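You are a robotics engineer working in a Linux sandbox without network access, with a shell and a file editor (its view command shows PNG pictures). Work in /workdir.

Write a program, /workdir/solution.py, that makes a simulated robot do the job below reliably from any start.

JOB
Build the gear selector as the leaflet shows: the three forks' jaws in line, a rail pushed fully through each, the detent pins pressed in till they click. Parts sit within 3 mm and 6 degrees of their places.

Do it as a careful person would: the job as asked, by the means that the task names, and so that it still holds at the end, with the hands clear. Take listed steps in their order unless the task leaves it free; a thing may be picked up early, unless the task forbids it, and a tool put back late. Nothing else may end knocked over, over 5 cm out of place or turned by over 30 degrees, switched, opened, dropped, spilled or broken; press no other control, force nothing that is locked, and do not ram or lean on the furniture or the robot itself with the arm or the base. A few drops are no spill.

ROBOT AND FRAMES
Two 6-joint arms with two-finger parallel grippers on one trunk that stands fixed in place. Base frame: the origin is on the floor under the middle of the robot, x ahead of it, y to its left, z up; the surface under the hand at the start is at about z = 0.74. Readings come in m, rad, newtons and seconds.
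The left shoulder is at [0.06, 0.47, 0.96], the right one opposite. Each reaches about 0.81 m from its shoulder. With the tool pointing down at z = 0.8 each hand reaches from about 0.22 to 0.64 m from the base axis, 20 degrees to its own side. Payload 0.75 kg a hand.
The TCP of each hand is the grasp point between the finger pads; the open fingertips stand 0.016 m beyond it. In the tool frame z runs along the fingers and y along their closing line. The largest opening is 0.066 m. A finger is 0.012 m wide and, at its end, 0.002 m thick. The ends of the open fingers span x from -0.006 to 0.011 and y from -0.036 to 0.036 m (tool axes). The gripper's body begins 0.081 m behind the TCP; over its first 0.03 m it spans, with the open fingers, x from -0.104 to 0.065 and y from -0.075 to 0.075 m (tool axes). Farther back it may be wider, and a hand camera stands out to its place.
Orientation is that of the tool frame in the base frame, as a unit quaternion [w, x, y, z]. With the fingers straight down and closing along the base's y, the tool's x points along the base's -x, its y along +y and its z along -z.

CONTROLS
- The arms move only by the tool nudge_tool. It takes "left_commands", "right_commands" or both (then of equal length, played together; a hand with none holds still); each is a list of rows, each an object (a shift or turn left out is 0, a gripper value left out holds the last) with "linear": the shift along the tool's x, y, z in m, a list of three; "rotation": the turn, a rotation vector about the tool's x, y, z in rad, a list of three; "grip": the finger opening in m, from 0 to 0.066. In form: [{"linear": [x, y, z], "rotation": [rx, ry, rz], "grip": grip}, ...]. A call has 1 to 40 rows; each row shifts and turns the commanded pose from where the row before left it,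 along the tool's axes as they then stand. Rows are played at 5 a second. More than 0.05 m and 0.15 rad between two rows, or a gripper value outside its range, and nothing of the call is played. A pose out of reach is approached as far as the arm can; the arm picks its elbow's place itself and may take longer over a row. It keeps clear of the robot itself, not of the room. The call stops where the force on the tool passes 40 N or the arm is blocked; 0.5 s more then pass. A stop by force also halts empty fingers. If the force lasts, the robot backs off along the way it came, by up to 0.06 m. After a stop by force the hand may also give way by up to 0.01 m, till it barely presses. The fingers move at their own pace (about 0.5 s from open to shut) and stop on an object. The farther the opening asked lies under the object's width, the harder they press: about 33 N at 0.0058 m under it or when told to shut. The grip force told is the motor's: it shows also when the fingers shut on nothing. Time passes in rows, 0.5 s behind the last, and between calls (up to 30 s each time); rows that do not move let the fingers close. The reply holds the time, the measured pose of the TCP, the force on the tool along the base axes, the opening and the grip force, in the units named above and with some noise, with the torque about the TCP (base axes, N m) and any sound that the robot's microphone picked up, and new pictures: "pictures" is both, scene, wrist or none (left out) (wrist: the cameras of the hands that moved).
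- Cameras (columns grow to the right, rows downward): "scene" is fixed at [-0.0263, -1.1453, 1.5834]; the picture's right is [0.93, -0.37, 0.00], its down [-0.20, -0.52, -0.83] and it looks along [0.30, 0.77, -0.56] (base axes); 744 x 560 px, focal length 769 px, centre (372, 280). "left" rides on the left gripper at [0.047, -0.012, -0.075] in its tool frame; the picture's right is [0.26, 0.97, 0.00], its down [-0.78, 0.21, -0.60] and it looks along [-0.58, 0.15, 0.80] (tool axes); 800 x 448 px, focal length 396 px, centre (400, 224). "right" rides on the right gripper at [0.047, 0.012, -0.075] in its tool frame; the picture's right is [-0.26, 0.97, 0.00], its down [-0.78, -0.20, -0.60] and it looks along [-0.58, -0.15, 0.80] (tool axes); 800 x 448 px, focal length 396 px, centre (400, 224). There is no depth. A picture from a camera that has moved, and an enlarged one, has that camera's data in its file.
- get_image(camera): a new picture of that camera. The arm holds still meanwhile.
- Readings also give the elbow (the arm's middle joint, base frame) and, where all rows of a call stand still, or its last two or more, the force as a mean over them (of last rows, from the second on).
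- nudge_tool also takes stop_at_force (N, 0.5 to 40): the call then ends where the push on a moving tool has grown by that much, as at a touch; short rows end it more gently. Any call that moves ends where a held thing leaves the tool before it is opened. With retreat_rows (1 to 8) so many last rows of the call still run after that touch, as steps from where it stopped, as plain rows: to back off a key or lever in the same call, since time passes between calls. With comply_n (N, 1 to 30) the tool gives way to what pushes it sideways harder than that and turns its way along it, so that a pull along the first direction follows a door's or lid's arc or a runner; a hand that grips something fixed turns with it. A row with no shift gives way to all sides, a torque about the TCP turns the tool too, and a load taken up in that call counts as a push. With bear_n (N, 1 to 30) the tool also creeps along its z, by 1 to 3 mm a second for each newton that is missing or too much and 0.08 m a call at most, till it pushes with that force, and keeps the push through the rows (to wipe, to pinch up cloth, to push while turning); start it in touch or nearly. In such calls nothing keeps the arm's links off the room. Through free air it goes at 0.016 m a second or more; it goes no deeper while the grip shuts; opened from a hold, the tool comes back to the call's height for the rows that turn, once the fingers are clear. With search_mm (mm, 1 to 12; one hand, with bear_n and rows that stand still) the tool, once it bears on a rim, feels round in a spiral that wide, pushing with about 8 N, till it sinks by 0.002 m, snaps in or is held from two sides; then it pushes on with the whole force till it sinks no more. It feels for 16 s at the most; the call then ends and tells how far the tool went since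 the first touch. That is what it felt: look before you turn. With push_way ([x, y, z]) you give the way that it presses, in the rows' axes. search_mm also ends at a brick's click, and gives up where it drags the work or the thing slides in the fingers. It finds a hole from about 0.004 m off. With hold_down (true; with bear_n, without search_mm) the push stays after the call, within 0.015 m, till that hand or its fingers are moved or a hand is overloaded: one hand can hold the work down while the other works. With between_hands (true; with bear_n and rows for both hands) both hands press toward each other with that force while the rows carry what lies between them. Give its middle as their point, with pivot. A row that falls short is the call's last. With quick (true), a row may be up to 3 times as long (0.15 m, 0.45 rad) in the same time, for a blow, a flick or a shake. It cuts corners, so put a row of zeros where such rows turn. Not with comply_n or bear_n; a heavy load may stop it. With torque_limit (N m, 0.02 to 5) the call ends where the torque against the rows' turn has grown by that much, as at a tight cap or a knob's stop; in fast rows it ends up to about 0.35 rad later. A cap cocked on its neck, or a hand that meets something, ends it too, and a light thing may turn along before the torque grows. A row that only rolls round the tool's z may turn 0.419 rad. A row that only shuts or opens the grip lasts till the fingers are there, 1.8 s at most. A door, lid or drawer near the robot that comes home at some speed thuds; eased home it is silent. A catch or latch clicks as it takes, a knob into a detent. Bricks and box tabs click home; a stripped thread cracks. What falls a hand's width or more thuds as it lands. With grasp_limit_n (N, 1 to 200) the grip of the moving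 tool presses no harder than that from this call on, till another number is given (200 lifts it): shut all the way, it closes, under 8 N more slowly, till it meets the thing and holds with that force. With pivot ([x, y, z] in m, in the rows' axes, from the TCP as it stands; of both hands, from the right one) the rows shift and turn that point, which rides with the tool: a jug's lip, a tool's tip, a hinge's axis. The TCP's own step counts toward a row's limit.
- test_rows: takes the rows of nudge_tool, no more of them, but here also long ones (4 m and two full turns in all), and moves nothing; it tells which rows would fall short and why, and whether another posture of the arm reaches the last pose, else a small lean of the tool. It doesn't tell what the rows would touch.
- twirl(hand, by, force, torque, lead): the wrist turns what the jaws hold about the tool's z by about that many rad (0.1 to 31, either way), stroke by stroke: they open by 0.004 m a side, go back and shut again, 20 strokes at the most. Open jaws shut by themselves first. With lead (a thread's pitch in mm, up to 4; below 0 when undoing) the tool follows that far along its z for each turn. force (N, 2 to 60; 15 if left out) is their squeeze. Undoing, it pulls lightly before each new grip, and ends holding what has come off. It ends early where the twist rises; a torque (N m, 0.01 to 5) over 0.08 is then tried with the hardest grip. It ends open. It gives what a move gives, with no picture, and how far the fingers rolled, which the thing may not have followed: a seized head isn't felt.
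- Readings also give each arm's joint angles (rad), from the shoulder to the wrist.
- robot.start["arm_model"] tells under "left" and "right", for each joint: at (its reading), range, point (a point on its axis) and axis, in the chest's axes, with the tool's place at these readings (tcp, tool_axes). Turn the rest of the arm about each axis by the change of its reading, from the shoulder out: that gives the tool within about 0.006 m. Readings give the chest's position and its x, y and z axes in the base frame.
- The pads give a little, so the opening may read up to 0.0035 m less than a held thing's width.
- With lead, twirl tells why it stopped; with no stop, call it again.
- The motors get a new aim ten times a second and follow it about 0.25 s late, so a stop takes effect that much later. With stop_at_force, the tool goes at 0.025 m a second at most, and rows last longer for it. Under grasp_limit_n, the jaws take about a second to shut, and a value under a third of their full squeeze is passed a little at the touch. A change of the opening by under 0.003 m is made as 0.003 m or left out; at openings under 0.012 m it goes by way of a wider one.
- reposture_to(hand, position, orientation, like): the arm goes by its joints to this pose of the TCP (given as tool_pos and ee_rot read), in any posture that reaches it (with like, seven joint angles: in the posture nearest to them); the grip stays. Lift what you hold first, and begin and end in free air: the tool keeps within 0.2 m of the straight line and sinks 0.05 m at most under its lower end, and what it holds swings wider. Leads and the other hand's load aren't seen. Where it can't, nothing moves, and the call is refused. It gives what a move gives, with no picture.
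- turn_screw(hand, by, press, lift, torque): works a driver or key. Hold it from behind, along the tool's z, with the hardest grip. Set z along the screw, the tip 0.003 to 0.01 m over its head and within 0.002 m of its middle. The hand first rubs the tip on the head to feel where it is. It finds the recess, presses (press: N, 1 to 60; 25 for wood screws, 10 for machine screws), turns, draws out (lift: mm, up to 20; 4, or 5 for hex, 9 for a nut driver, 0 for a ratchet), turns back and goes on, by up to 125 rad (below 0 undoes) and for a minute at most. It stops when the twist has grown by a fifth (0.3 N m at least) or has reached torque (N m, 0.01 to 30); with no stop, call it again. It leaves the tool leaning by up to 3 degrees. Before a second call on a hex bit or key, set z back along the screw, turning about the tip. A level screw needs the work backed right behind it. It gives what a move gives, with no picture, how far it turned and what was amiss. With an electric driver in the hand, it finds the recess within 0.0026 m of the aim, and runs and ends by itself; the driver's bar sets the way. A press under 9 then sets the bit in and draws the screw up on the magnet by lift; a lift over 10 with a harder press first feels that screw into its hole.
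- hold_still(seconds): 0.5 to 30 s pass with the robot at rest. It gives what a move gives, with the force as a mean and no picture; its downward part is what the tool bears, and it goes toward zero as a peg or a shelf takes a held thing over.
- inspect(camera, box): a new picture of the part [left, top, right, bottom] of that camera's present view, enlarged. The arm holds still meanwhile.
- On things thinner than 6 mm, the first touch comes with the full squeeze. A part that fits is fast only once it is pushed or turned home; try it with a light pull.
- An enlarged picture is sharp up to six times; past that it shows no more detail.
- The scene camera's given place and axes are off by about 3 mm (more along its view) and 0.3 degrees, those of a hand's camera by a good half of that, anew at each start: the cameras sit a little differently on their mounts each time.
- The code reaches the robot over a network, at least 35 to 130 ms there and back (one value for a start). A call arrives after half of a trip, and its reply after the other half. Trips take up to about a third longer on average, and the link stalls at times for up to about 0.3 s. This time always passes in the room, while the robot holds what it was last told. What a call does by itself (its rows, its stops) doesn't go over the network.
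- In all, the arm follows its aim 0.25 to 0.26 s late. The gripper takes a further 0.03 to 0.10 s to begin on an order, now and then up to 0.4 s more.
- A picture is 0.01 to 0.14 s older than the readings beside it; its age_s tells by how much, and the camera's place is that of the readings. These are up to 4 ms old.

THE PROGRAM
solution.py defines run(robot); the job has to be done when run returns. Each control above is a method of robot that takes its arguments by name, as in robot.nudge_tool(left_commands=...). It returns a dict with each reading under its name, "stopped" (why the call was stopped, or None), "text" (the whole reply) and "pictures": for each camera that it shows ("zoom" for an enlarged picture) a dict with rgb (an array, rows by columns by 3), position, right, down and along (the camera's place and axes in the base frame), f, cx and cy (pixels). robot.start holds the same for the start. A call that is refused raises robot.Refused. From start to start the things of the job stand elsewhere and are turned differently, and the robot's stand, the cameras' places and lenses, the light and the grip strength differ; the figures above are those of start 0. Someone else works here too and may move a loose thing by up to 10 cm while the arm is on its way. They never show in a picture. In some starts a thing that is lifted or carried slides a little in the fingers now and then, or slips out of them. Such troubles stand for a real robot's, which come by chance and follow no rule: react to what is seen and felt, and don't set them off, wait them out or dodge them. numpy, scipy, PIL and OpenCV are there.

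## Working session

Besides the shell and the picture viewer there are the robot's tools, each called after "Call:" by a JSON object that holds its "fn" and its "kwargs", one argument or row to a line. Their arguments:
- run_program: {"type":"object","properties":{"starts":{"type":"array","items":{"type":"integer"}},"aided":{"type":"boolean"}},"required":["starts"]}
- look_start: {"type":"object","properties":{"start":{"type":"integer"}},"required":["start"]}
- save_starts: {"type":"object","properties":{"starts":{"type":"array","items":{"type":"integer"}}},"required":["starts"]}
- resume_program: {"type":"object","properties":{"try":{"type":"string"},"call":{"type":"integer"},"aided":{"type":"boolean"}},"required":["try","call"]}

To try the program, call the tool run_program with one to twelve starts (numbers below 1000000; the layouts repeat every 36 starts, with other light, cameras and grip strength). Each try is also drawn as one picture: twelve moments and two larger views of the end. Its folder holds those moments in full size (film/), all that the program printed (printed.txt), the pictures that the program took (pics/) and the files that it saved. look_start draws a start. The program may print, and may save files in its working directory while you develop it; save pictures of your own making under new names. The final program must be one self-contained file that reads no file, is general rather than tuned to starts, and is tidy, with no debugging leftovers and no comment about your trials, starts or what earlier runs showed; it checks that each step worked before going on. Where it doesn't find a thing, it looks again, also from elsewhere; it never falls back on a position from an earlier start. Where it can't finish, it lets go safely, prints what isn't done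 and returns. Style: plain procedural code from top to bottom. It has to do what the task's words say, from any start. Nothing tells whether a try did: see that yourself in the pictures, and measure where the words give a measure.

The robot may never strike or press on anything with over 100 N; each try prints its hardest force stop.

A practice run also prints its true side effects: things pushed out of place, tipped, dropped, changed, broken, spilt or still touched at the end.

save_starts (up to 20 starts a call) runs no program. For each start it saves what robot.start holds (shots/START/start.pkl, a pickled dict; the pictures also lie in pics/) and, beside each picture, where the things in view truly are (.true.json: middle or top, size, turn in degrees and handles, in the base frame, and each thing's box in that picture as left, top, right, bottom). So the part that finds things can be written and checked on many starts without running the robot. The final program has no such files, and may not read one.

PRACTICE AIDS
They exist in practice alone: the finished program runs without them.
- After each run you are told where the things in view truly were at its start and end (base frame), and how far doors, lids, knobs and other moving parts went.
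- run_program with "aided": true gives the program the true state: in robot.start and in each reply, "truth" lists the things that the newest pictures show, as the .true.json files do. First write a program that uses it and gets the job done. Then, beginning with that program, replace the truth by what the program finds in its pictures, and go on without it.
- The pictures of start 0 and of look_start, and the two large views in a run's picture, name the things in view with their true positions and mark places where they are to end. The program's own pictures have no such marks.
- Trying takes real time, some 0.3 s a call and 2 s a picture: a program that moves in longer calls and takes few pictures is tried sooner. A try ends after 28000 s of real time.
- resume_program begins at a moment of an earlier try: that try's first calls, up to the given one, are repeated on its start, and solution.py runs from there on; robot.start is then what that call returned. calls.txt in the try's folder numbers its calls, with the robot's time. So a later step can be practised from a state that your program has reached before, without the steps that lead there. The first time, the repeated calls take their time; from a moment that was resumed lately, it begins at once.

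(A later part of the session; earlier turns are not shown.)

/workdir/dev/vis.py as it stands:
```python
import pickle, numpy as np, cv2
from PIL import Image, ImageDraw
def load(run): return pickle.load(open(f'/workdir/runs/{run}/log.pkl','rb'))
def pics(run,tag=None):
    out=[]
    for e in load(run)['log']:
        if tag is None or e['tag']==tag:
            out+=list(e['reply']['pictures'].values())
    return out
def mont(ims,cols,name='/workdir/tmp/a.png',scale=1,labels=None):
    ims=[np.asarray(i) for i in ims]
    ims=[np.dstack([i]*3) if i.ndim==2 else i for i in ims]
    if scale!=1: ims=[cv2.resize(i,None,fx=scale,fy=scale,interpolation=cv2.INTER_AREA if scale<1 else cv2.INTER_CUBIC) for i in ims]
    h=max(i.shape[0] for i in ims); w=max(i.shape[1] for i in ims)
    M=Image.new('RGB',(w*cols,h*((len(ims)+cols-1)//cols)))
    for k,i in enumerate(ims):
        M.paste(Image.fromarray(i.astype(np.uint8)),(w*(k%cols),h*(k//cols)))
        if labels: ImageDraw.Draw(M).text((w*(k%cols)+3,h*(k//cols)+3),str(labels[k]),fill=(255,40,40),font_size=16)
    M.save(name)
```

View /workdir/tmp/a.png

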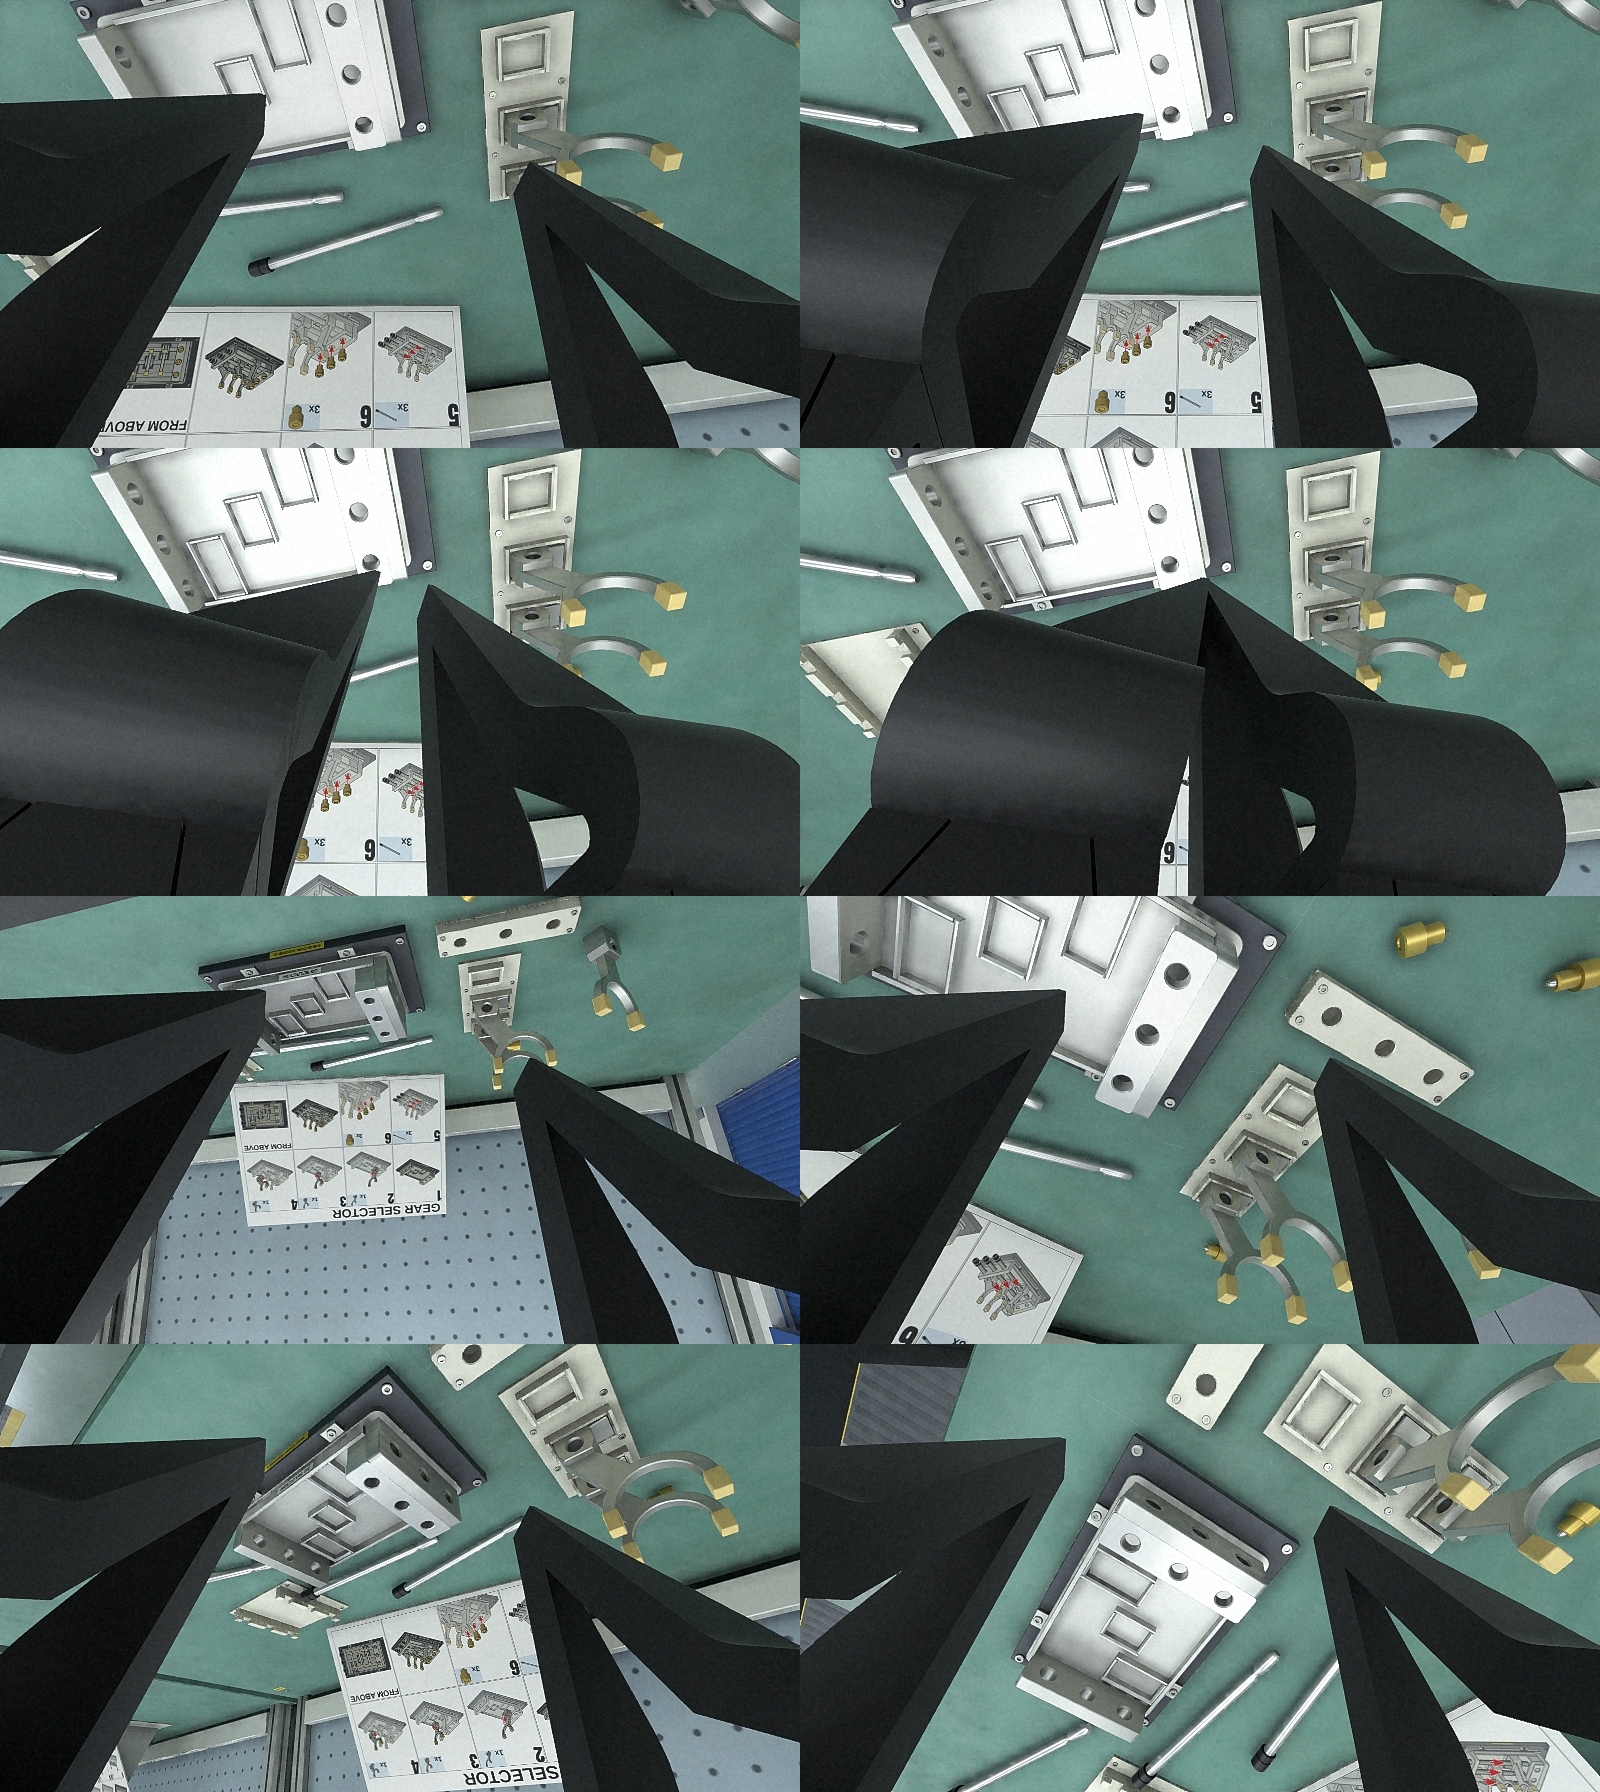

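```bash
cd /workdir/dev; cat > edge.py <<'E'
import numpy as np, cv2
from scipy.spatial.transform import Rotation
def rv(v): return Rotation.from_rotvec(v).as_matrix()
def logR(R): return Rotation.from_matrix(R).as_rotvec()
def frame(p=(0,0,0),R=np.eye(3)):
    T=np.eye(4); T[:3,:3]=R; T[:3,3]=p; return T
def app(T,X): return X@T[:3,:3].T+T[:3,3]
inv=np.linalg.inv
def campose(p): return frame(p['position'],Rotation.from_matrix(np.c_[p['right'],p['down'],p['along']]).as_matrix())
def mkview(p,T=None):
    rgb=p['rgb'].astype(np.float32)
    L=rgb.mean(2)
    img=np.dstack([L,1.5*(rgb[...,0]-rgb[...,1]),1.0*(rgb[...,2]-0.5*(rgb[...,0]+rgb[...,1]))])
    return dict(T=campose(p) if T is None else T,f=p['f'],c=np.array([p['cx'],p['cy']]),rgb=p['rgb'],img=cv2.GaussianBlur(img,(0,0),0.6),blocked=np.zeros(L.shape,bool))
def project(v,X):
    C=(X-v['T'][:3,3])@v['T'][:3,:3]
    return v['c']+v['f']*C[...,:2]/np.maximum(C[...,2:],1e-3),C[...,2]
def line(a,b,step=3.0,trim=0.0,face=(0,0,0),bright=(0,0,0)):
    a=np.array(a,float);b=np.array(b,float);L=np.linalg.norm(b-a);t=(b-a)/L
    n=max(1,int(round((L-2*trim)/step)))
    return a,t,L,n
def hidden(X,eye,boxes):
    """boxes: (n,2,3) axis-aligned in the same frame"""
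    d=eye-X; d=np.where(abs(d)<1e-9,1e-9,d)
    a=(boxes[None,:,0]-X[:,None])/d[:,None]; b=(boxes[None,:,1]-X[:,None])/d[:,None]
    t0=np.minimum(a,b).max(2); t1=np.maximum(a,b).min(2)
    return ((t0<t1)&(t1>0)&(t0<1)).any(1)
def measure(v,u,n,pol,reach,sig):
    """strongest edge near each sample along its normal"""
    st=max(0.5,reach/16)
    s=np.arange(-reach-2*st,reach+2.01*st,st,dtype=np.float32)
    t=n[:,::-1]*[1,-1]
    prof=0
    for a in(-1.2,0,1.2):
        q=(u[:,None]+s[None,:,None]*n[:,None]+a*max(1,st)*t[:,None]-0.5).astype(np.float32)
        prof=prof+cv2.remap(v['img'],q[...,0],q[...,1],cv2.INTER_LINEAR,borderMode=cv2.BORDER_REPLICATE)/3
    d=prof[:,2:]-prof[:,:-2]; s=s[1:-1]
    g=np.linalg.norm(d,axis=2)
    g=np.where(pol[:,None]*d[...,0]<-0.5*g,0,g)
    peak=(g[:,1:-1]>=g[:,:-2])&(g[:,1:-1]>g[:,2:])
    c=g[:,1:-1]/(prof[:,2:-2,0]+40)/min(1,2*st)
    q=c**2/(c**2+0.05**2)*np.sqrt(np.minimum(c,0.3)/0.3)
    k=np.argmax(peak*q*np.exp(-0.5*(s[1:-1]/sig)**2),1); i=np.arange(len(u))
    g0,g1,g2=g[i,k],g[i,k+1],g[i,k+2]
    off=s[k+1]+st*np.clip(0.5*(g0-g2)/np.minimum(g0-2*g1+g2,-1e-6),-1,1)
    return off,q[i,k]*peak[i,k]
E
cat > hmodel.py <<'E'
from edge import *
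PAR=dict(px=75,py=121,pz=11.5,fx=63,fy=101,fz=19,wx=58,ro=-100,ri=-88,li=84,lo=96,wz=60,by=60,bz=50,sz=29,si=55,hz=40.3,hr=7.5,ty=69.8,tr=7.3,sp=38,sx=68,sy=114,sr=3.6,szz=14,
 cx=70,cy1=55,cy2=-60,cz=18.5,cr=3.3,kz=27.5,kw=2.5,mx=19,my=-20,mh=14.5,ny=22,nx=4.7,qy=-62)
def build(P,step=3.0):
    g=lambda k:P[k]
    E=[];B=[]
    def seg(a,b,name,trim=2,face=(0,0,0),bright=(0,0,0),n=None):
        a=np.array(a,float);b=np.array(b,float);L=np.linalg.norm(b-a);t=(b-a)/L
        key=(name,len(E)); n=NS.setdefault(key,max(1,int((L-2*trim)/step)))
        for s in trim+(np.arange(n)+.5)/n*(L-2*trim): E.append((a+t*s,t,face,bright,name))
    def rect(x0,x1,y0,y1,z,name,trim=2,sg=0):
        seg((x0,y0,z),(x1,y0,z),name,trim,bright=(0,-sg,0));seg((x0,y1,z),(x1,y1,z),name,trim,bright=(0,sg,0));seg((x0,y0,z),(x0,y1,z),name,trim,bright=(-sg,0,0));seg((x1,y0,z),(x1,y1,z),name,trim,bright=(sg,0,0))
    def box(x0,x1,y0,y1,z0,z1,name,trim=2,sg=0,bottom=True,vert=True):
        rect(x0,x1,y0,y1,z1,name+'_t',trim,0)
        if bottom: rect(x0,x1,y0,y1,z0,name+'_b',trim,sg)
        if vert and NS.setdefault((name,'v'),z1-z0>8):
            for x in(x0,x1):
                for y in(y0,y1): seg((x,y,z0),(x,y,z1),name+'_v',trim)
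        B.append([[x0+.3,y0+.3,z0-1],[x1-.3,y1-.3,z1-.3]])
    def circ(c,ax,r,name,sg=0,n=12):
        ax=np.array(ax,float);e1=np.array([1.,0,0]);e2=np.cross(ax,e1)
        for a in np.arange(n)/n*2*np.pi:
            o=np.cos(a)*e1+np.sin(a)*e2
            E.append((np.array(c)+r*o,np.cross(ax,o),ax,sg*o,name))
    box(-g('px'),g('px'),-g('py'),g('py'),0,g('pz'),'plate',2,1)
    box(-g('fx'),g('fx'),g('fy0') if 'fy0' in P else -g('fy'),g('fy'),g('pz'),g('fz'),'flange',6,-1)
    box(-g('wx'),g('wx'),g('ro'),g('ri'),g('fz'),g('wz'),'rwall',4)
    box(-g('wx'),g('wx'),g('li'),g('lo'),g('fz'),g('wz'),'lwall',4)
    box(-g('wx'),g('wx'),g('by'),g('li'),g('bz'),g('wz'),'bridge',4)
    for s in(-1,1):
        a,b=sorted((s*g('si'),s*g('so') if 'so' in P else s*g('wx')))
        box(a,b,g('ri'),g('li'),g('fz'),g('sz'),'side',4,vert=False)
        for y in(-1,1): circ((s*g('sx'),y*g('sy'),g('szz')),(0,0,1),g('sr'),'screw',-1,8)
        for y in(g('cy1'),g('cy2')): circ((s*g('cx'),y,g('cz')),(0,0,1),g('cr'),'clamp',0,8)
    for x in(-g('sp'),0,g('sp')):
        circ((x,g('ty'),g('wz')),(0,0,1),g('tr'),'top',1,16)
        circ((x,g('ro'),g('hz')),(0,-1,0),g('hr'),'holeRo',0,16);circ((x,g('ri'),g('hz')),(0,1,0),g('hr'),'holeRi',0,16);circ((x,g('lo'),g('hz')),(0,1,0),g('hr'),'holeL',0,16)
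    for x0,x1,y in((-g('mx'),g('mx'),g('my')),(-g('sp')-g('mx'),-g('nx'),g('ny')),(g('nx'),g('sp')+g('mx'),g('qy'))):
        h=g('mh');w=g('kw')
        rect(x0,x1,y-h,y+h,g('kz'),'pocket_o'); rect(x0+w,x1-w,y-h+w,y+h-w,g('kz'),'pocket_i',1.5)
        rect(x0,x1,y-h,y+h,g('fz'),'pocket_b')
        for bb in([[x0,y-h,0],[x0+w,y+h,g('kz')]],[[x1-w,y-h,0],[x1,y+h,g('kz')]],[[x0,y-h,0],[x1,y-h+w,g('kz')]],[[x0,y+h-w,0],[x1,y+h,g('kz')]]): B.append(np.array(bb)+[[.3],[-.3]])
    if 'ax0' in P: extra(P,box,rect,circ,seg,B)
    return dict(X=np.array([e[0] for e in E])/1e3,t=np.array([e[1] for e in E]),face=np.array([e[2] for e in E],float),bright=np.array([e[3] for e in E],float),name=np.array([e[4] for e in E]),boxes=np.array(B,float)/1e3)
NS={}
def extra(P,box,rect,circ,seg,B): pass
def visible(m,v):
    eye=v['T'][:3,3]
    u,z=project(v,m['X']); u2,_=project(v,m['X']+1e-4*m['t']); t=u2-u; L=np.linalg.norm(t,axis=1); t/=L[:,None]+1e-12
    n=t[:,::-1]*[1,-1]
    h,w=v['blocked'].shape
    ray=eye-m['X']; ray/=np.linalg.norm(ray,axis=1)[:,None]
    ok=(z>0.03)&(u[:,0]>4)&(u[:,0]<w-4)&(u[:,1]>4)&(u[:,1]<h-4)&(((ray*m['face']).sum(1)>0.25)|~m['face'].any(1))&(L*z/v['f']>2e-5)
    ok[ok]&=~v['blocked'][u[ok,1].astype(int),u[ok,0].astype(int)]
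    ok[ok]&=~hidden(m['X'][ok],eye,m['boxes'])
    pol=np.sign(((project(v,m['X']+1e-4*m['bright'])[0]-u)*n).sum(1).round(6))
    return np.flatnonzero(ok),u[ok],n[ok],pol[ok]
def draw(m,v,col=(255,0,0),sc=1):
    im=cv2.resize(v['rgb'],None,fx=sc,fy=sc,interpolation=cv2.INTER_CUBIC); i,u,n,pol=visible(m,v)
    for p in u: cv2.circle(im,tuple(int(a) for a in np.round((p*sc-.5)*8)),8,col,-1,cv2.LINE_AA,3)
    return im
def camfit(m,v,sched=((8,5),(6,3),(4,2),(3,1.5),(2,1),(2,1)),prior=(0.01,0.02)):
    T0=v['T'].copy()
    for reach,sig in sched:
        i,u,n,pol=visible(m,v)
        if len(i)<10: return 0
        off,q=measure(v,u,n,pol,reach,sig); tgt=(u*n).sum(1)+off; X=m['X'][i]
        for it in range(4):
            R=v['T'][:3,:3]; C=(X-v['T'][:3,3])@R; u=v['c']+v['f']*C[:,:2]/C[:,2:]
            r=tgt-(u*n).sum(1)
            gC=v['f']/C[:,2:]*np.c_[n,-(n*C[:,:2]).sum(1)/C[:,2]]
            J=np.c_[-gC,np.cross(gC,C)]
            w=q/(1+(r/(0.6*sig))**2)/1.0
            e=np.r_[R.T@(T0[:3,3]-v['T'][:3,3]),logR(R.T@T0[:3,:3])]; Pi=np.diag(np.repeat(1/np.array(prior)**2,3))
            Hs=J.T@(J*w[:,None])
            dx=np.linalg.solve(Hs+Pi,J.T@(w*r)+Pi@e)
            v['T']=v['T']@frame(dx[:3],rv(dx[3:]))
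    v['H']=Hs; v['n']=len(i)
    return np.mean(q*np.exp(-0.5*(r/max(1,sig))**2))
def orient(v,sig):
    im=cv2.GaussianBlur(v['img'],(0,0),0.7); gx=cv2.Sobel(im,-1,1,0)/8; gy=cv2.Sobel(im,-1,0,1)/8
    a=(gx*gx-gy*gy).sum(2); b=2*(gx*gy).sum(2); mag=np.hypot(a,b)+1e-6; c=mag/(im[...,0]+40)**2
    s=c/(c+0.03**2)/mag*~v['blocked']
    return cv2.GaussianBlur(np.dstack([a*s,b*s]),(0,0),sig)
def coarse(m,v,reach=60,rolls=np.radians([-4,-2,0,2,4]),dz=(0,)):
    O=np.pad(orient(v,1.5),((reach,reach),(reach,reach),(0,0))); best=(-1,None); T0=v['T']; A=O[...,0].copy(); Bb=O[...,1].copy()
    for d in dz:
      for ro in rolls:
        v['T']=T0@frame((0,0,d),rv([0,0,ro])); i,u,n,pol=visible(m,dict(v,blocked=v['blocked']&False))
        S=np.zeros((2*reach+1,2*reach+1),np.float32)
        for (x,y),(a,b) in zip(u.astype(int),n):
            S+=(a*a-b*b)*A[y:y+2*reach+1,x:x+2*reach+1]+2*a*b*Bb[y:y+2*reach+1,x:x+2*reach+1]
        k=np.unravel_index(S.argmax(),S.shape)
        if S[k]>best[0]:
            c0=u.mean(0); r0=np.r_[(c0-v['c'])/v['f'],1]; r1=np.r_[(c0+np.array(k[::-1])-reach-v['c'])/v['f'],1]
            r0/=np.linalg.norm(r0); r1/=np.linalg.norm(r1)
            best=(S[k],v['T']@frame(R=rv(np.cross(r1,r0))))
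    if best[1] is not None: v['T']=best[1]
    else: v['T']=T0
    return best[0]
E
cat > t1.py <<'E'
from hmodel import *
from vis import *
import json
cf={1:(.505,.3255),2:(.555,.1755),10:(.455,.1255),13:(.455,.0755),14:(.505,.0755),8:(.505,.1255),22:(.505,.2255)}
m=build(PAR); ims=[]; V={}
for s in (2,13,14,8):
    W=frame((cf[s][0]-.080,cf[s][1]-.2335,.74))
    p=pics(f'006_start{s}','housing')[0]; v=mkview(p,inv(W)@campose(p))
    print(coarse(m,v,60,[0]),camfit(m,v,prior=(0.005,0.01)))
    ims.append(draw(m,v))
mont(ims,2)
E
python3 t1.py
```

```text
644.17096 0.3424384722273535
701.94336 0.3483525110995933
646.3948 0.3064645132584314
566.58344 0.28676546463120045
```

View /workdir/tmp/a.png

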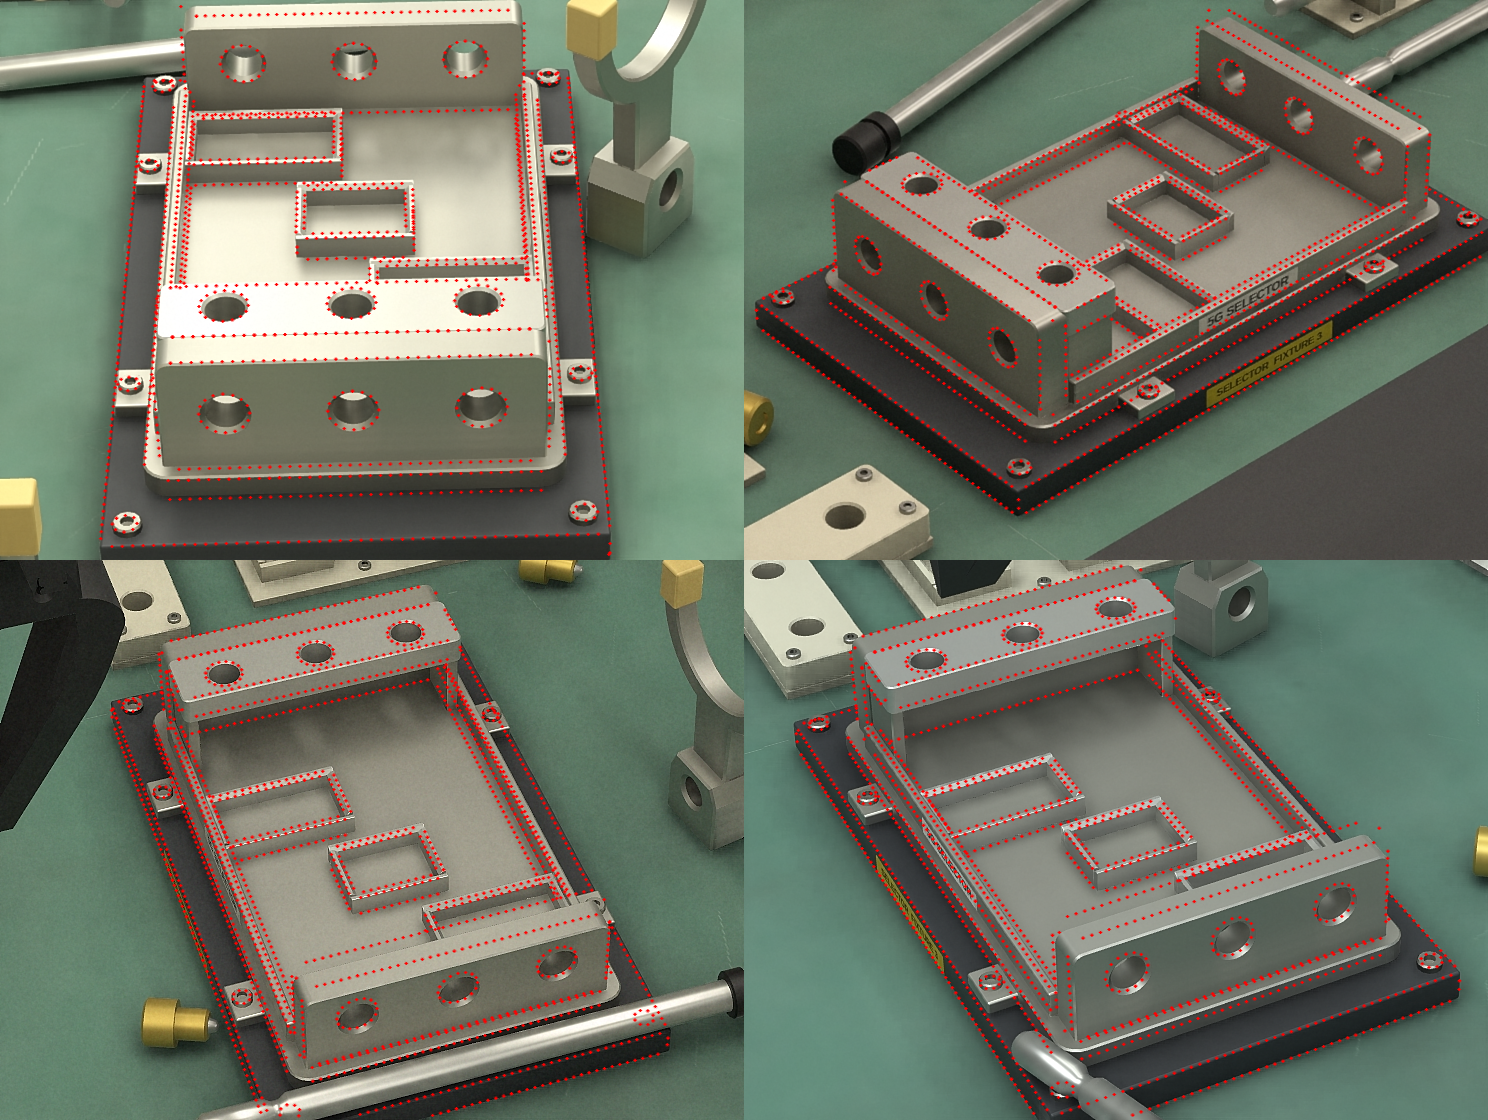

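```bash
cd /workdir/dev; python3 - <<'E'
s=open('hmodel.py').read()
s=s.replace("wz=60,by=60,bz=50,","wz=56,bt=60,bx=57,fy0=-106,so=60,by=58,bz=50,").replace("wx=58,","wx=57,").replace("fy=101","fy=102").replace("si=55","si=57").replace("pz=11.5","pz=12").replace("fz=19","fz=20").replace("kz=27.5","kz=28")
s=s.replace("box(-g('wx'),g('wx'),g('by'),g('li'),g('bz'),g('wz'),'bridge',4)","box(-g('bx'),g('bx'),g('by'),g('by1'),g('bz'),g('bt'),'bridge',4)").replace("circ((x,g('ty'),g('wz'))","circ((x,g('ty'),g('bt'))").replace("sz=29,","sz=29,by1=82,")
open('hmodel.py','w').write(s)
E
cat > ba1.py <<'E'
from hmodel import *
import hmodel
from vis import *
def bundle(P,groups,fixed,sched,build=build,sig0=2.0):
    """groups: list of lists of views sharing one rigid correction"""
    keys=[k for k in P if k not in fixed]; P0=dict(P)
    for reach,sig in sched:
        m=build(P); D=np.stack([(build(dict(P,**{k:P[k]+0.01}))['X']-m['X'])/0.01 for k in keys],2)
        K=len(keys); n=K+6*len(groups); Js=[];rs=[];qs=[];ss=[]
        for gi,g in enumerate(groups):
            for v in g:
                i,u,nn,pol=visible(m,v)
                if len(i)<5: continue
                k=v['f']/np.linalg.norm(v['T'][:3,3]-m['X'][i].mean(0))/1000; k=max(k/2,0.6)
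                off,q=measure(v,u,nn,pol,reach*k,sig*k)
                R=v['T'][:3,:3]; C=(m['X'][i]-v['T'][:3,3])@R
                gW=(v['f']/C[:,2:]*np.c_[nn,-(nn*C[:,:2]).sum(1)/C[:,2]])@R.T
                J=np.zeros((len(i),n)); J[:,:K]=np.einsum('ni,nik->nk',gW,D[i]); J[:,K+6*gi:K+6*gi+6]=np.c_[gW,np.cross(m['X'][i],gW)]
                Js.append(J/k);rs.append(off/k);qs.append(q)
        J=np.vstack(Js);r=np.concatenate(rs);q=np.concatenate(qs); dx=np.zeros(n)
        pr=np.r_[np.full(K,1/sig0**2),np.tile([1/.01**2]*3+[1/.02**2]*3,len(groups))]
        e=np.r_[[P0[k]-P[k] for k in keys],np.zeros(n-K)]
        for it in range(4):
            w=q/(1+((r-J@dx)/(0.5*sig))**2); Hs=J.T@(J*w[:,None])+np.diag(pr)
            dx=np.linalg.solve(Hs,J.T@(w*r)+pr*e)
        for k,d in zip(keys,dx): P[k]+=d
        for gi,g in enumerate(groups):
            d=dx[K+6*gi:K+6*gi+6]
            for v in g: v['T']=inv(frame(d[:3],rv(d[3:])))@v['T']
    sd=np.sqrt(np.diag(np.linalg.inv(Hs)))[:K]
    print(np.mean(w),' '.join(f'{k}={P[k]:.2f}'+('(?)' if s>0.4 else '') for k,s in zip(keys,sd)))
    return P
cf={1:(.505,.3255),2:(.555,.1755),10:(.455,.1255),13:(.455,.0755),14:(.505,.0755),8:(.505,.1255),22:(.505,.2255),4:(.505,.1755),6:(.505,.2255)}
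def Wof(s): return frame((cf[s][0]-.080,cf[s][1]-.2335,.74))
if __name__=='__main__':
    m=build(PAR); G={}
    for s in (1,2,13,14,8,10):
        L=load(f'006_start{s}')['log']; g=[]
        for e in L:
            for p in e['reply']['pictures'].values():
                v=mkview(p,inv(Wof(s))@campose(p)); v['tag']=e['tag']; g.append(v)
        v=[v for v in g if v['tag']=='housing'][0]
        coarse(m,v,60,[0]); print(s,camfit(m,v,prior=(0.005,0.01)))
        for w in g: w['T']=v['T'].copy()
        G[s]=g
    P=bundle(dict(PAR),[[v for v in g if v['tag'].startswith('housing')] for g in G.values()],['sp'],[(6,4)]*3+[(4,2.5)]*3+[(3,1.5)]*3+[(2,1)]*3)
    for g in G.values():
        for w in g: w['T']=g[1]['T'].copy()
    pickle.dump((P,G),open('/workdir/tmp/ba1.pkl','wb'))
    m=build(P)
    mont([draw(m,[v for v in G[s] if v['tag']==t][0]) for s,t in((13,'housingL'),(8,'housingR'),(14,'housingL'),(2,'housingR'))],2)
E
time python3 ba1.py
```

```text
1 0.14640471699171423
2 0.4181283908523416
13 0.3474086554077485
14 0.37745800604766144
8 0.34796048444792127
10 0.3947488084698323
0.37651476594442124 px=75.68 py=121.73 pz=11.30 fx=63.87 fy=100.93 fz=18.75 wx=57.76 ro=-101.89 ri=-87.84 li=81.96 lo=92.05 wz=53.84 bt=59.00 bx=57.93 fy0=-106.74 so=60.58 by=58.06 bz=48.42 sz=29.09 by1=82.79 si=57.46 hz=39.35 hr=7.73 ty=70.11 tr=6.10 sx=67.98 sy=113.94 sr=4.32 szz=13.65 cx=69.88 cy1=55.07 cy2=-60.00 cz=17.75 cr=3.16 kz=25.16 kw=0.00 mx=17.10 my=-19.84 mh=13.18 ny=22.19 nx=7.08 qy=-61.86
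real	0m14.311s
user	0m14.525s
sys	0m1.193s
```

View /workdir/tmp/a.png

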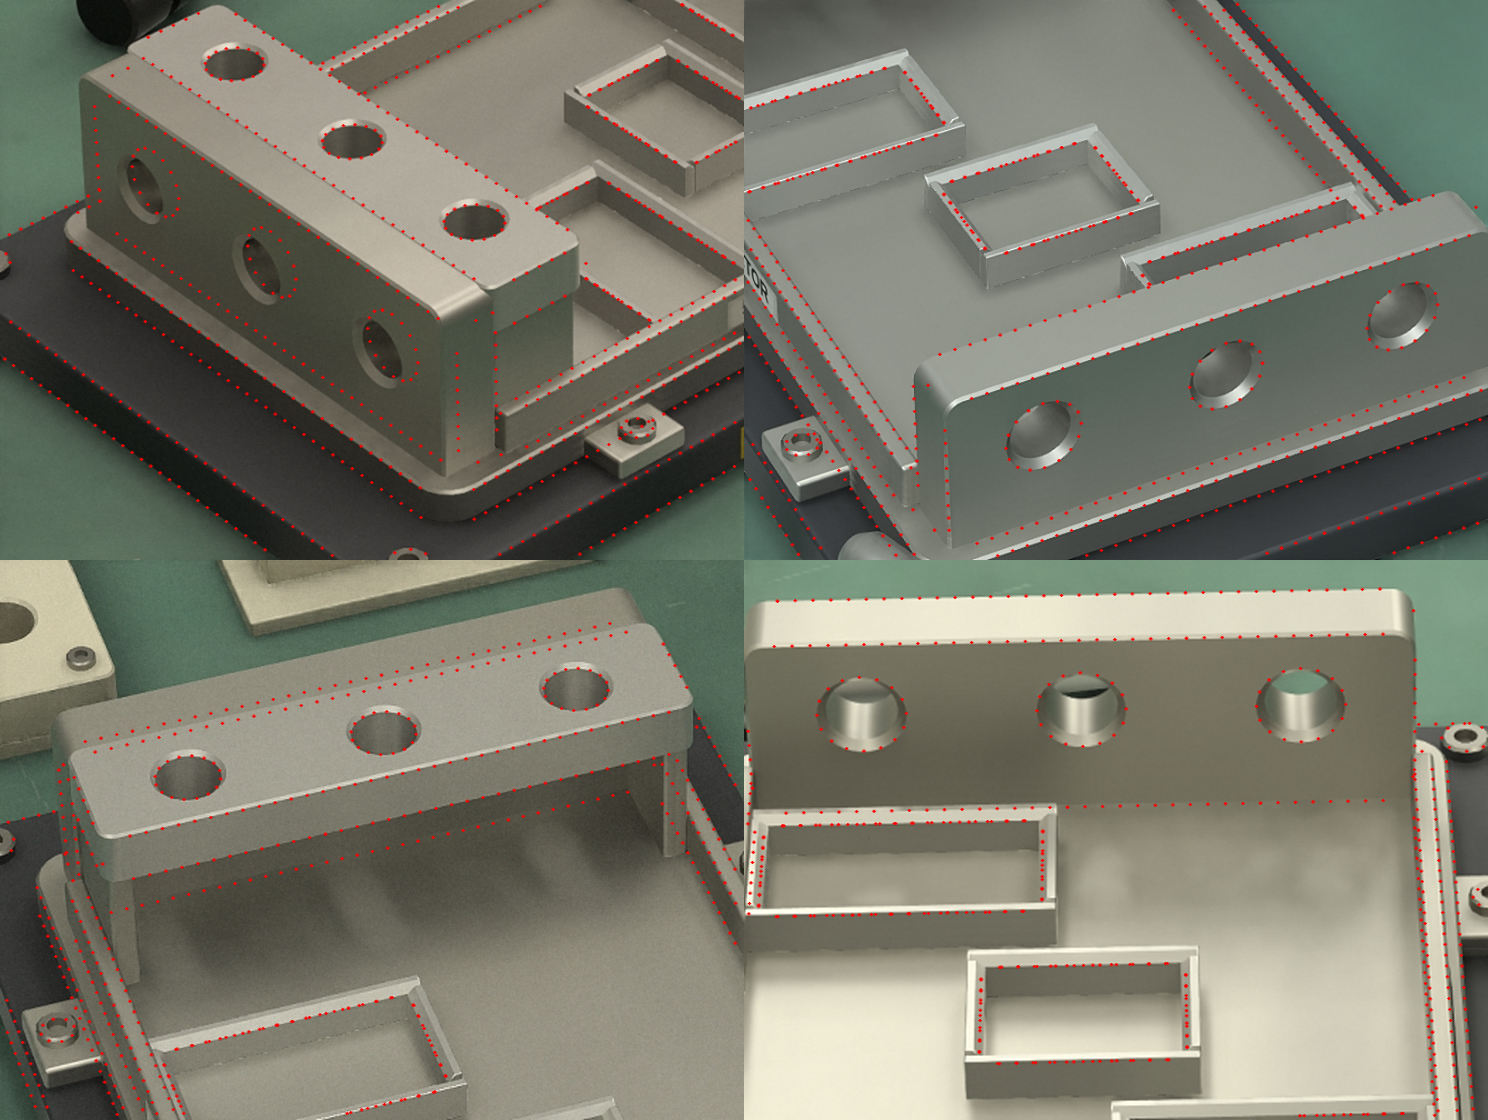

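```bash
cd /workdir/dev; python3 - <<'E'
s=open('hmodel.py').read()
i=s.index('PAR=');j=s.index('def build')
s=s[:i]+"""PAR=dict(px=75.7,py=121.8,pz=11.5,fx=63.9,fy=102,fz=19.5,wx=57.8,ro=-102,ri=-88,li=82,lo=96,wz=54.5,lz=59,bt=59.8,bx=58,fy0=-108,so=60.6,by=58,bz=49,sz=29.5,by1=82,si=57.5,hz=40,hr=7.7,ty=70,tr=6.1,tz=58.8,sp=38,sx=68,sy=114,sr=4.2,szz=14,
 cx=70,cy1=55,cy2=-60,cz=18.5,cr=3.2,kz=27.5,kz2=25.7,mx=19.2,mx2=16.7,my=-20,mh=14.6,mh2=12.6,ny=22,nx=4.7,nx2=7.2,qy=-62)
"""+s[j:]
s=s.replace("g('li'),g('lo'),g('fz'),g('wz')","g('li'),g('lo'),g('fz'),g('lz')").replace("circ((x,g('ty'),g('bt'))","circ((x,g('ty'),g('tz'))")
i=s.index("    for x0,x1,y in((-g('mx')");j=s.index("    if 'ax0'")
s=s[:i]+"""    for x0,x1,a0,a1,y in((-g('mx'),g('mx'),-g('mx2'),g('mx2'),g('my')),(-g('sp')-g('mx'),-g('nx'),-g('sp')-g('mx2'),-g('nx2'),g('ny')),(g('nx'),g('sp')+g('mx'),g('nx2'),g('sp')+g('mx2'),g('qy'))):
        h=g('mh');h2=g('mh2');w=2;z=g('kz')
        rect(x0,x1,y-h,y+h,g('kz'),'pocket_o'); rect(a0,a1,y-h2,y+h2,g('kz2'),'pocket_i',1.5)
        rect(x0,x1,y-h,y+h,g('fz'),'pocket_b')
        for bb in([[x0,y-h,0],[x0+w,y+h,z]],[[x1-w,y-h,0],[x1,y+h,z]],[[x0,y-h,0],[x1,y-h+w,z]],[[x0,y+h-w,0],[x1,y+h,z]]): B.append(np.array(bb)+[[.3],[-.3]])
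"""+s[j:]
open('hmodel.py','w').write(s)
s=open('ba1.py').read()
s=s.replace("[(6,4)]*3+[(4,2.5)]*3+[(3,1.5)]*3+[(2,1)]*3","[(3,1.2)]*3+[(2,0.8)]*3+[(2,0.6)]*3").replace("coarse(m,v,60,[0]);","coarse(m,v,70,[0],(-.01,0,.01));")
s=s.replace("mont([draw","""def ortho(v,x0,x1,y0,y1,z,k=4):
        xs,ys=np.meshgrid(np.arange(x0,x1,1/k),np.arange(y1,y0,-1/k)); u,_=project(v,np.dstack([xs,ys,z+0*xs])/1e3)
        im=cv2.remap(v['rgb'],(u[...,0]-.5).astype('f'),(u[...,1]-.5).astype('f'),cv2.INTER_CUBIC)
        for x in range(x0,x1,10):
            for y in range(y1,y0,-10): cv2.circle(im,((x-x0)*k,(y1-y)*k),1,(255,0,0),-1)
        for x in range(x0,x1,20): cv2.putText(im,str(x),((x-x0)*k,12),0,.4,(255,255,0))
        for y in range(y1,y0,-20): cv2.putText(im,str(y),(0,(y1-y)*k),0,.4,(255,255,0))
        return im
    mont([ortho([v for v in G[s] if v['tag']==t][0],x0,x0+200,y1-140,y1,z) for s,t,x0,y1,z in((2,'forks',-30,290,4),(2,'forks',-30,290,12),(2,'scene',-130,310,16),(1,'scene',30,-200,4))],2)
    0 and mont([draw""")
open('ba1.py','w').write(s)
E
python3 ba1.py
```

```text
1 0.17917655078617442
2 0.5131791068983698
13 0.47881815558573115
14 0.48893376194818056
8 0.4732450212126109
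10 0.47041805103100764
0.3342377863056707 px=75.68 py=121.69 pz=11.21 fx=64.19 fy=101.50 fz=19.35 wx=57.84 ro=-101.84 ri=-87.76 li=82.72 lo=96.05 wz=53.92 lz=58.99 bt=59.26 bx=57.99 fy0=-107.30 so=60.68 by=57.94 bz=48.50 sz=29.17 by1=83.00 si=57.47 hz=39.45 hr=7.71 ty=70.00(?) tr=6.10(?) tz=58.80(?) sx=68.01 sy=113.92 sr=4.31 szz=13.63 cx=70.00 cy1=54.93 cy2=-60.04 cz=17.86 cr=3.22 kz=27.32 kz2=25.97 mx=19.27 mx2=16.39 my=-19.89 mh=15.34 mh2=12.33 ny=22.07 nx=4.71 nx2=7.64 qy=-61.82
```

View /workdir/tmp/a.png

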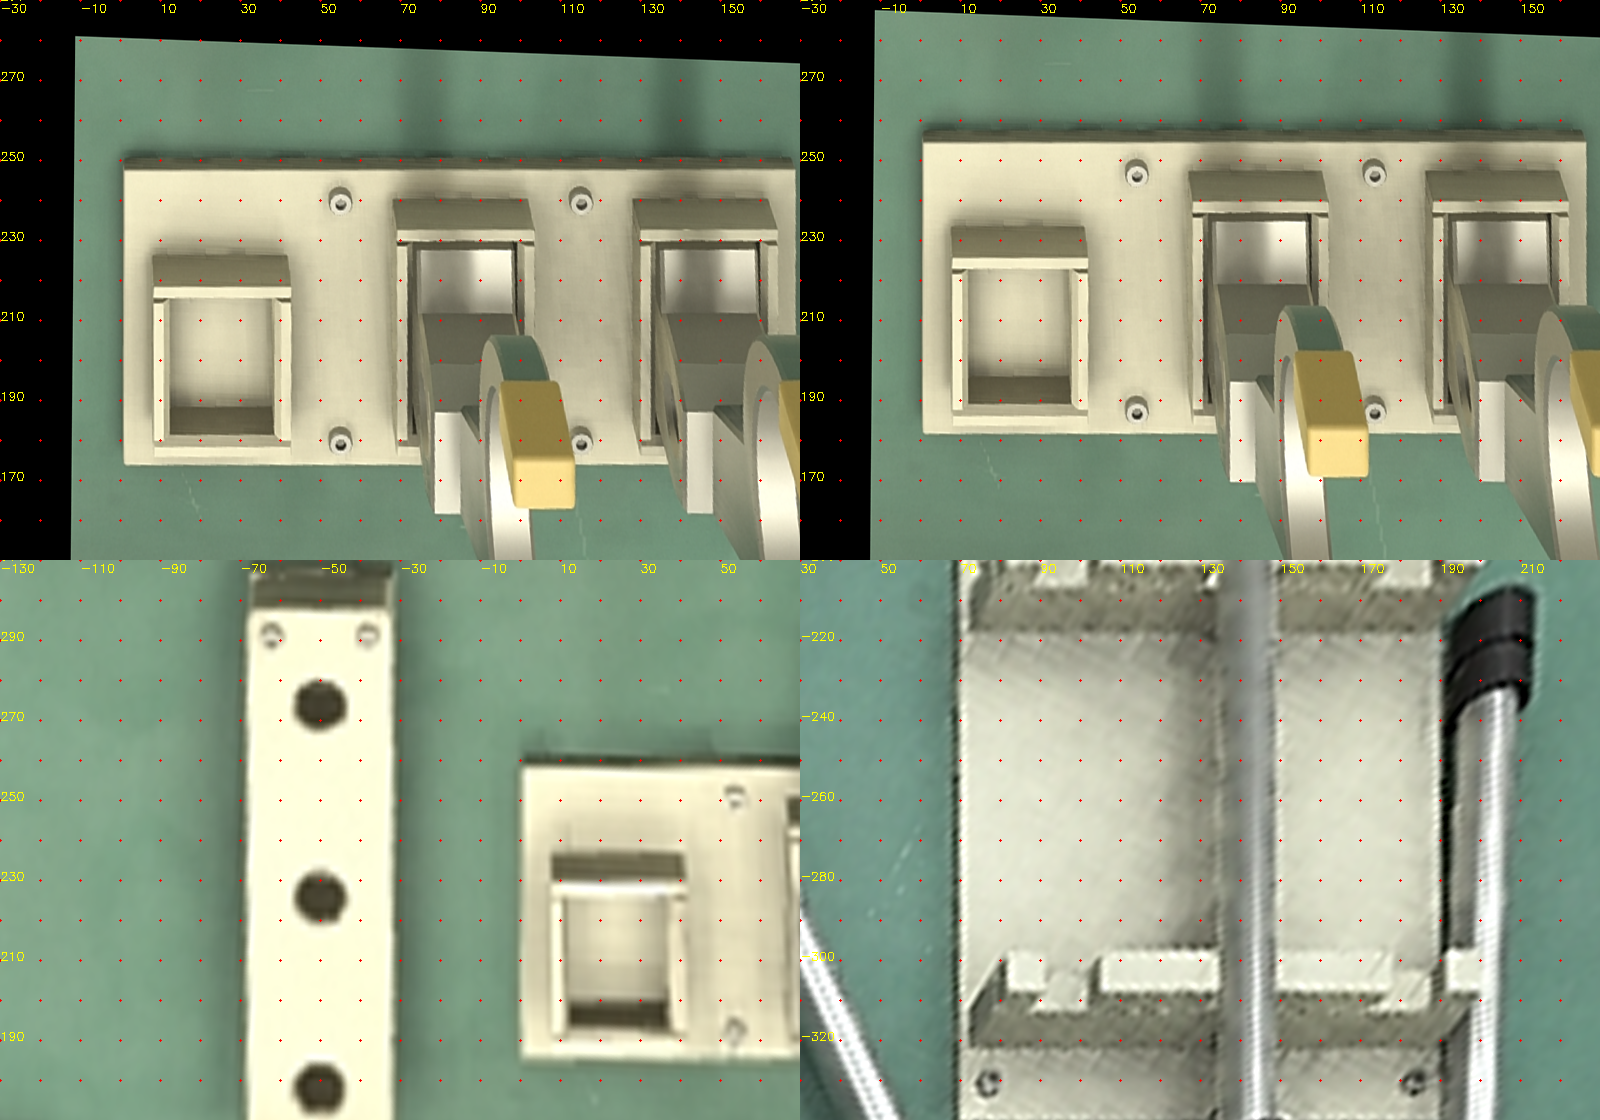

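```bash
cd /workdir/dev; python3 - <<'E'
s=open('hmodel.py').read()
i=s.index('PAR=');j=s.index('def build')
s=s[:i]+"""PAR=dict(px=75.7,py=121.7,pz=11.7,fx=64,fy=101.7,fz=19.9,wx=57.85,ro=-101.85,ri=-87.85,li=82.2,lo=96,wz=54.4,lz=59.6,bt=59.8,bx=58,fy0=-107.6,so=60.6,by=58,bz=49,sz=29.7,by1=82.5,si=57.5,hz=40,hr=7.7,ty=70,tr=6.1,tz=58.8,sp=38,sx=68,sy=114,sr=4.3,szz=14.1,
 cx=70,cy1=55,cy2=-60,cz=18.4,cr=3.2,kz=27.8,kz2=26.5,mx=19.3,mx2=16.4,my=-20,mh=15.3,mh2=12.4,ny=22,nx=4.7,nx2=7.6,qy=-62,
 ax0=1,ax1=169,ay0=174,ay1=248,az=4,apx=25,apy=207,apw=17,aph=20,apz=14,apy2=240,asy0=181,asy1=241,asz=6,asr=2.5,
 bx0=-68,bx1=-32,by0=153,by2=297,bzz=16,bhx=-50,bhy=225,bhd=48,bhr=6.5,
 rx0=68,rx1=192,ry0=-345,ry1=-205,rz=4)
"""+s[j:]
s=s.replace("def extra(P,box,rect,circ,seg,B): pass","""def extra(P,box,rect,circ,seg,B):
    g=P.get
    box(g('ax0'),g('ax1'),g('ay0'),g('ay1'),0,g('az'),'frack',2,bottom=False)
    x,y,w,h=g('apx'),g('apy'),g('apw'),g('aph')
    box(x-w,x+w,y-h,y+h,g('az'),g('apz'),'fpock',2,vert=False)
    for k in(60,120): box(x+k-w,x+k+w,y-h,g('apy2'),g('az'),g('apz'),'fpock2',2,vert=False)
    for k in(30,90):
        for yy in(g('asy0'),g('asy1')): circ((x+k,yy,g('asz')),(0,0,1),g('asr'),'fscrew',0,6)
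    box(g('bx0'),g('bx1'),g('by0'),g('by2'),0,g('bzz'),'prack',3)
    for k in(-1,0,1): circ((g('bhx'),g('bhy')+k*g('bhd'),g('bzz')),(0,0,1),g('bhr'),'phole',1,16)
    box(g('rx0'),g('rx1'),g('ry0'),g('ry1'),0,g('rz'),'rrack',2,bottom=False)
""").replace("hidden(m['X'][ok],eye","hidden(m['X'][ok]+0.0015*m['face'][ok],eye")
s+='''
def fingermask(hand):
    M=np.zeros((448,800),np.uint8)
    for poly in([(0,92),(277,83),(277,145),(105,448),(0,448)],[(527,148),(502,195),(537,448),(800,448),(800,285)]): cv2.fillPoly(M,[np.array(poly)],1)
    return (M if hand=='left' else M[:,::-1]).astype(bool)
'''
open('hmodel.py','w').write(s)
E
sed -i 's/cf\[s\]\[0\]-.080/cf[s][0]-.085/' ba1.py
cat > t2.py <<'E'
from ba1 import *
m=build(PAR); out=[]
for s in (4,6):
    for e in load(f'007_start{s}')['log']:
        if e['tag']!='cal': continue
        p=e['reply']['pictures'][e['hand']]; v=mkview(p,inv(Wof(s))@campose(p)); v['blocked']=fingermask(e['hand']); T0=v['T'].copy()
        c=coarse(m,v,70,np.radians([-4,-2,0,2,4]),(-.012,0,.012)); q=camfit(m,v,prior=(0.02,0.05))
        d=inv(T0)@v['T']; print(s,e['hand'],round(c),round(q,2),v.get('n'),np.round((v['T']-T0)[:3,3]*1e3,1),np.round(np.degrees(logR(d[:3,:3])),1))
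        v.update(q=q,e={k:x for k,x in e['reply'].items() if k!='pictures'},cmd=e['cmd'],hand=e['hand'],s=s,T0=T0); out.append(v)
pickle.dump(out,open('/workdir/tmp/t2.pkl','wb'))
mont([draw(m,v) for v in out[1:40:7]],2)
E
time python3 t2.py | awk 'NR%3==0'
```

```text
4 left 1023 0.66 1934 [6.1 2.5 0.7] [-0.  -0.8  3.6]
4 left 850 0.66 1756 [ 6.1 -0.4  0.8] [ 1.9 -1.1  2.7]
4 left 1088 0.62 2213 [ 5.6  1.3 -0.5] [ 1.6 -0.3  2.8]
4 left 664 0.58 1268 [ 1.5  1.4 -3.9] [-1.7  0.3  2.5]
4 left 580 0.6 1209 [-2.5  4.  -4. ] [-2.2 -0.9  1.1]
4 left 637 0.63 1236 [ 1.4  2.2 -2.6] [-2.2 -1.7  1.2]
4 right 764 0.44 1479 [ 0.  -1.3 -0.5] [-0.2  0.7  1.1]
4 right 1112 0.48 1980 [-1.1 -1.7 -0.8] [-1.   1.4  0.3]
4 right 787 0.45 1564 [-0.2 -0.3 -0.5] [-1.3  0.3  0.4]
4 right 728 0.34 1506 [-13.4   3.3   5. ] [-1.5  1.3 -0.2]
4 right 799 0.43 1593 [ 0.8 -1.2  0.1] [0.2 0.8 1.3]
4 right 993 0.45 1860 [-0.  -0.8  0.4] [-1.5  0.8 -0.1]
6 left 543 0.58 1119 [-1.8 -0.9  4.3] [ 2.3  0.3 -3.6]
6 left 595 0.62 1381 [-2.7 -1.6  2. ] [ 2.8  2.4 -2.4]
6 left 835 0.67 1688 [-2.1  5.3  2.2] [-3.3  1.8 -2.8]
6 left 740 0.61 1456 [-4.2 -1.1  1.1] [ 2.6  2.6 -3.1]
6 left 720 0.6 1394 [-2.5 -2.   3.8] [ 2.3  1.8 -3.7]
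6 left 786 0.65 1479 [-3.4  3.7  0.4] [-1.6 -0.7 -3.5]
6 right 705 0.55 1725 [ 6.3 -2.7 -2.6] [ 2.2  1.8 -6.2]
6 right 698 0.62 1340 [ 8.6 -4.7  3.7] [-3.   2.1 -4. ]
6 right 870 0.6 1844 [5.3 3.6 3.5] [ 3.3  2.7 -3.5]
6 right 617 0.47 1311 [ 4.1 -4.7 -5.3] [-1.7  0.8 -5.3]
6 right 627 0.47 1322 [ 4.2 -5.7 -5.4] [-1.2  0.6 -5.3]
6 right 629 0.57 1259 [ 4.8 -5.9 -3.1] [-1.6  0.5 -5.4]
real	1m36.863s
user	1m35.748s
sys	0m1.184s
```

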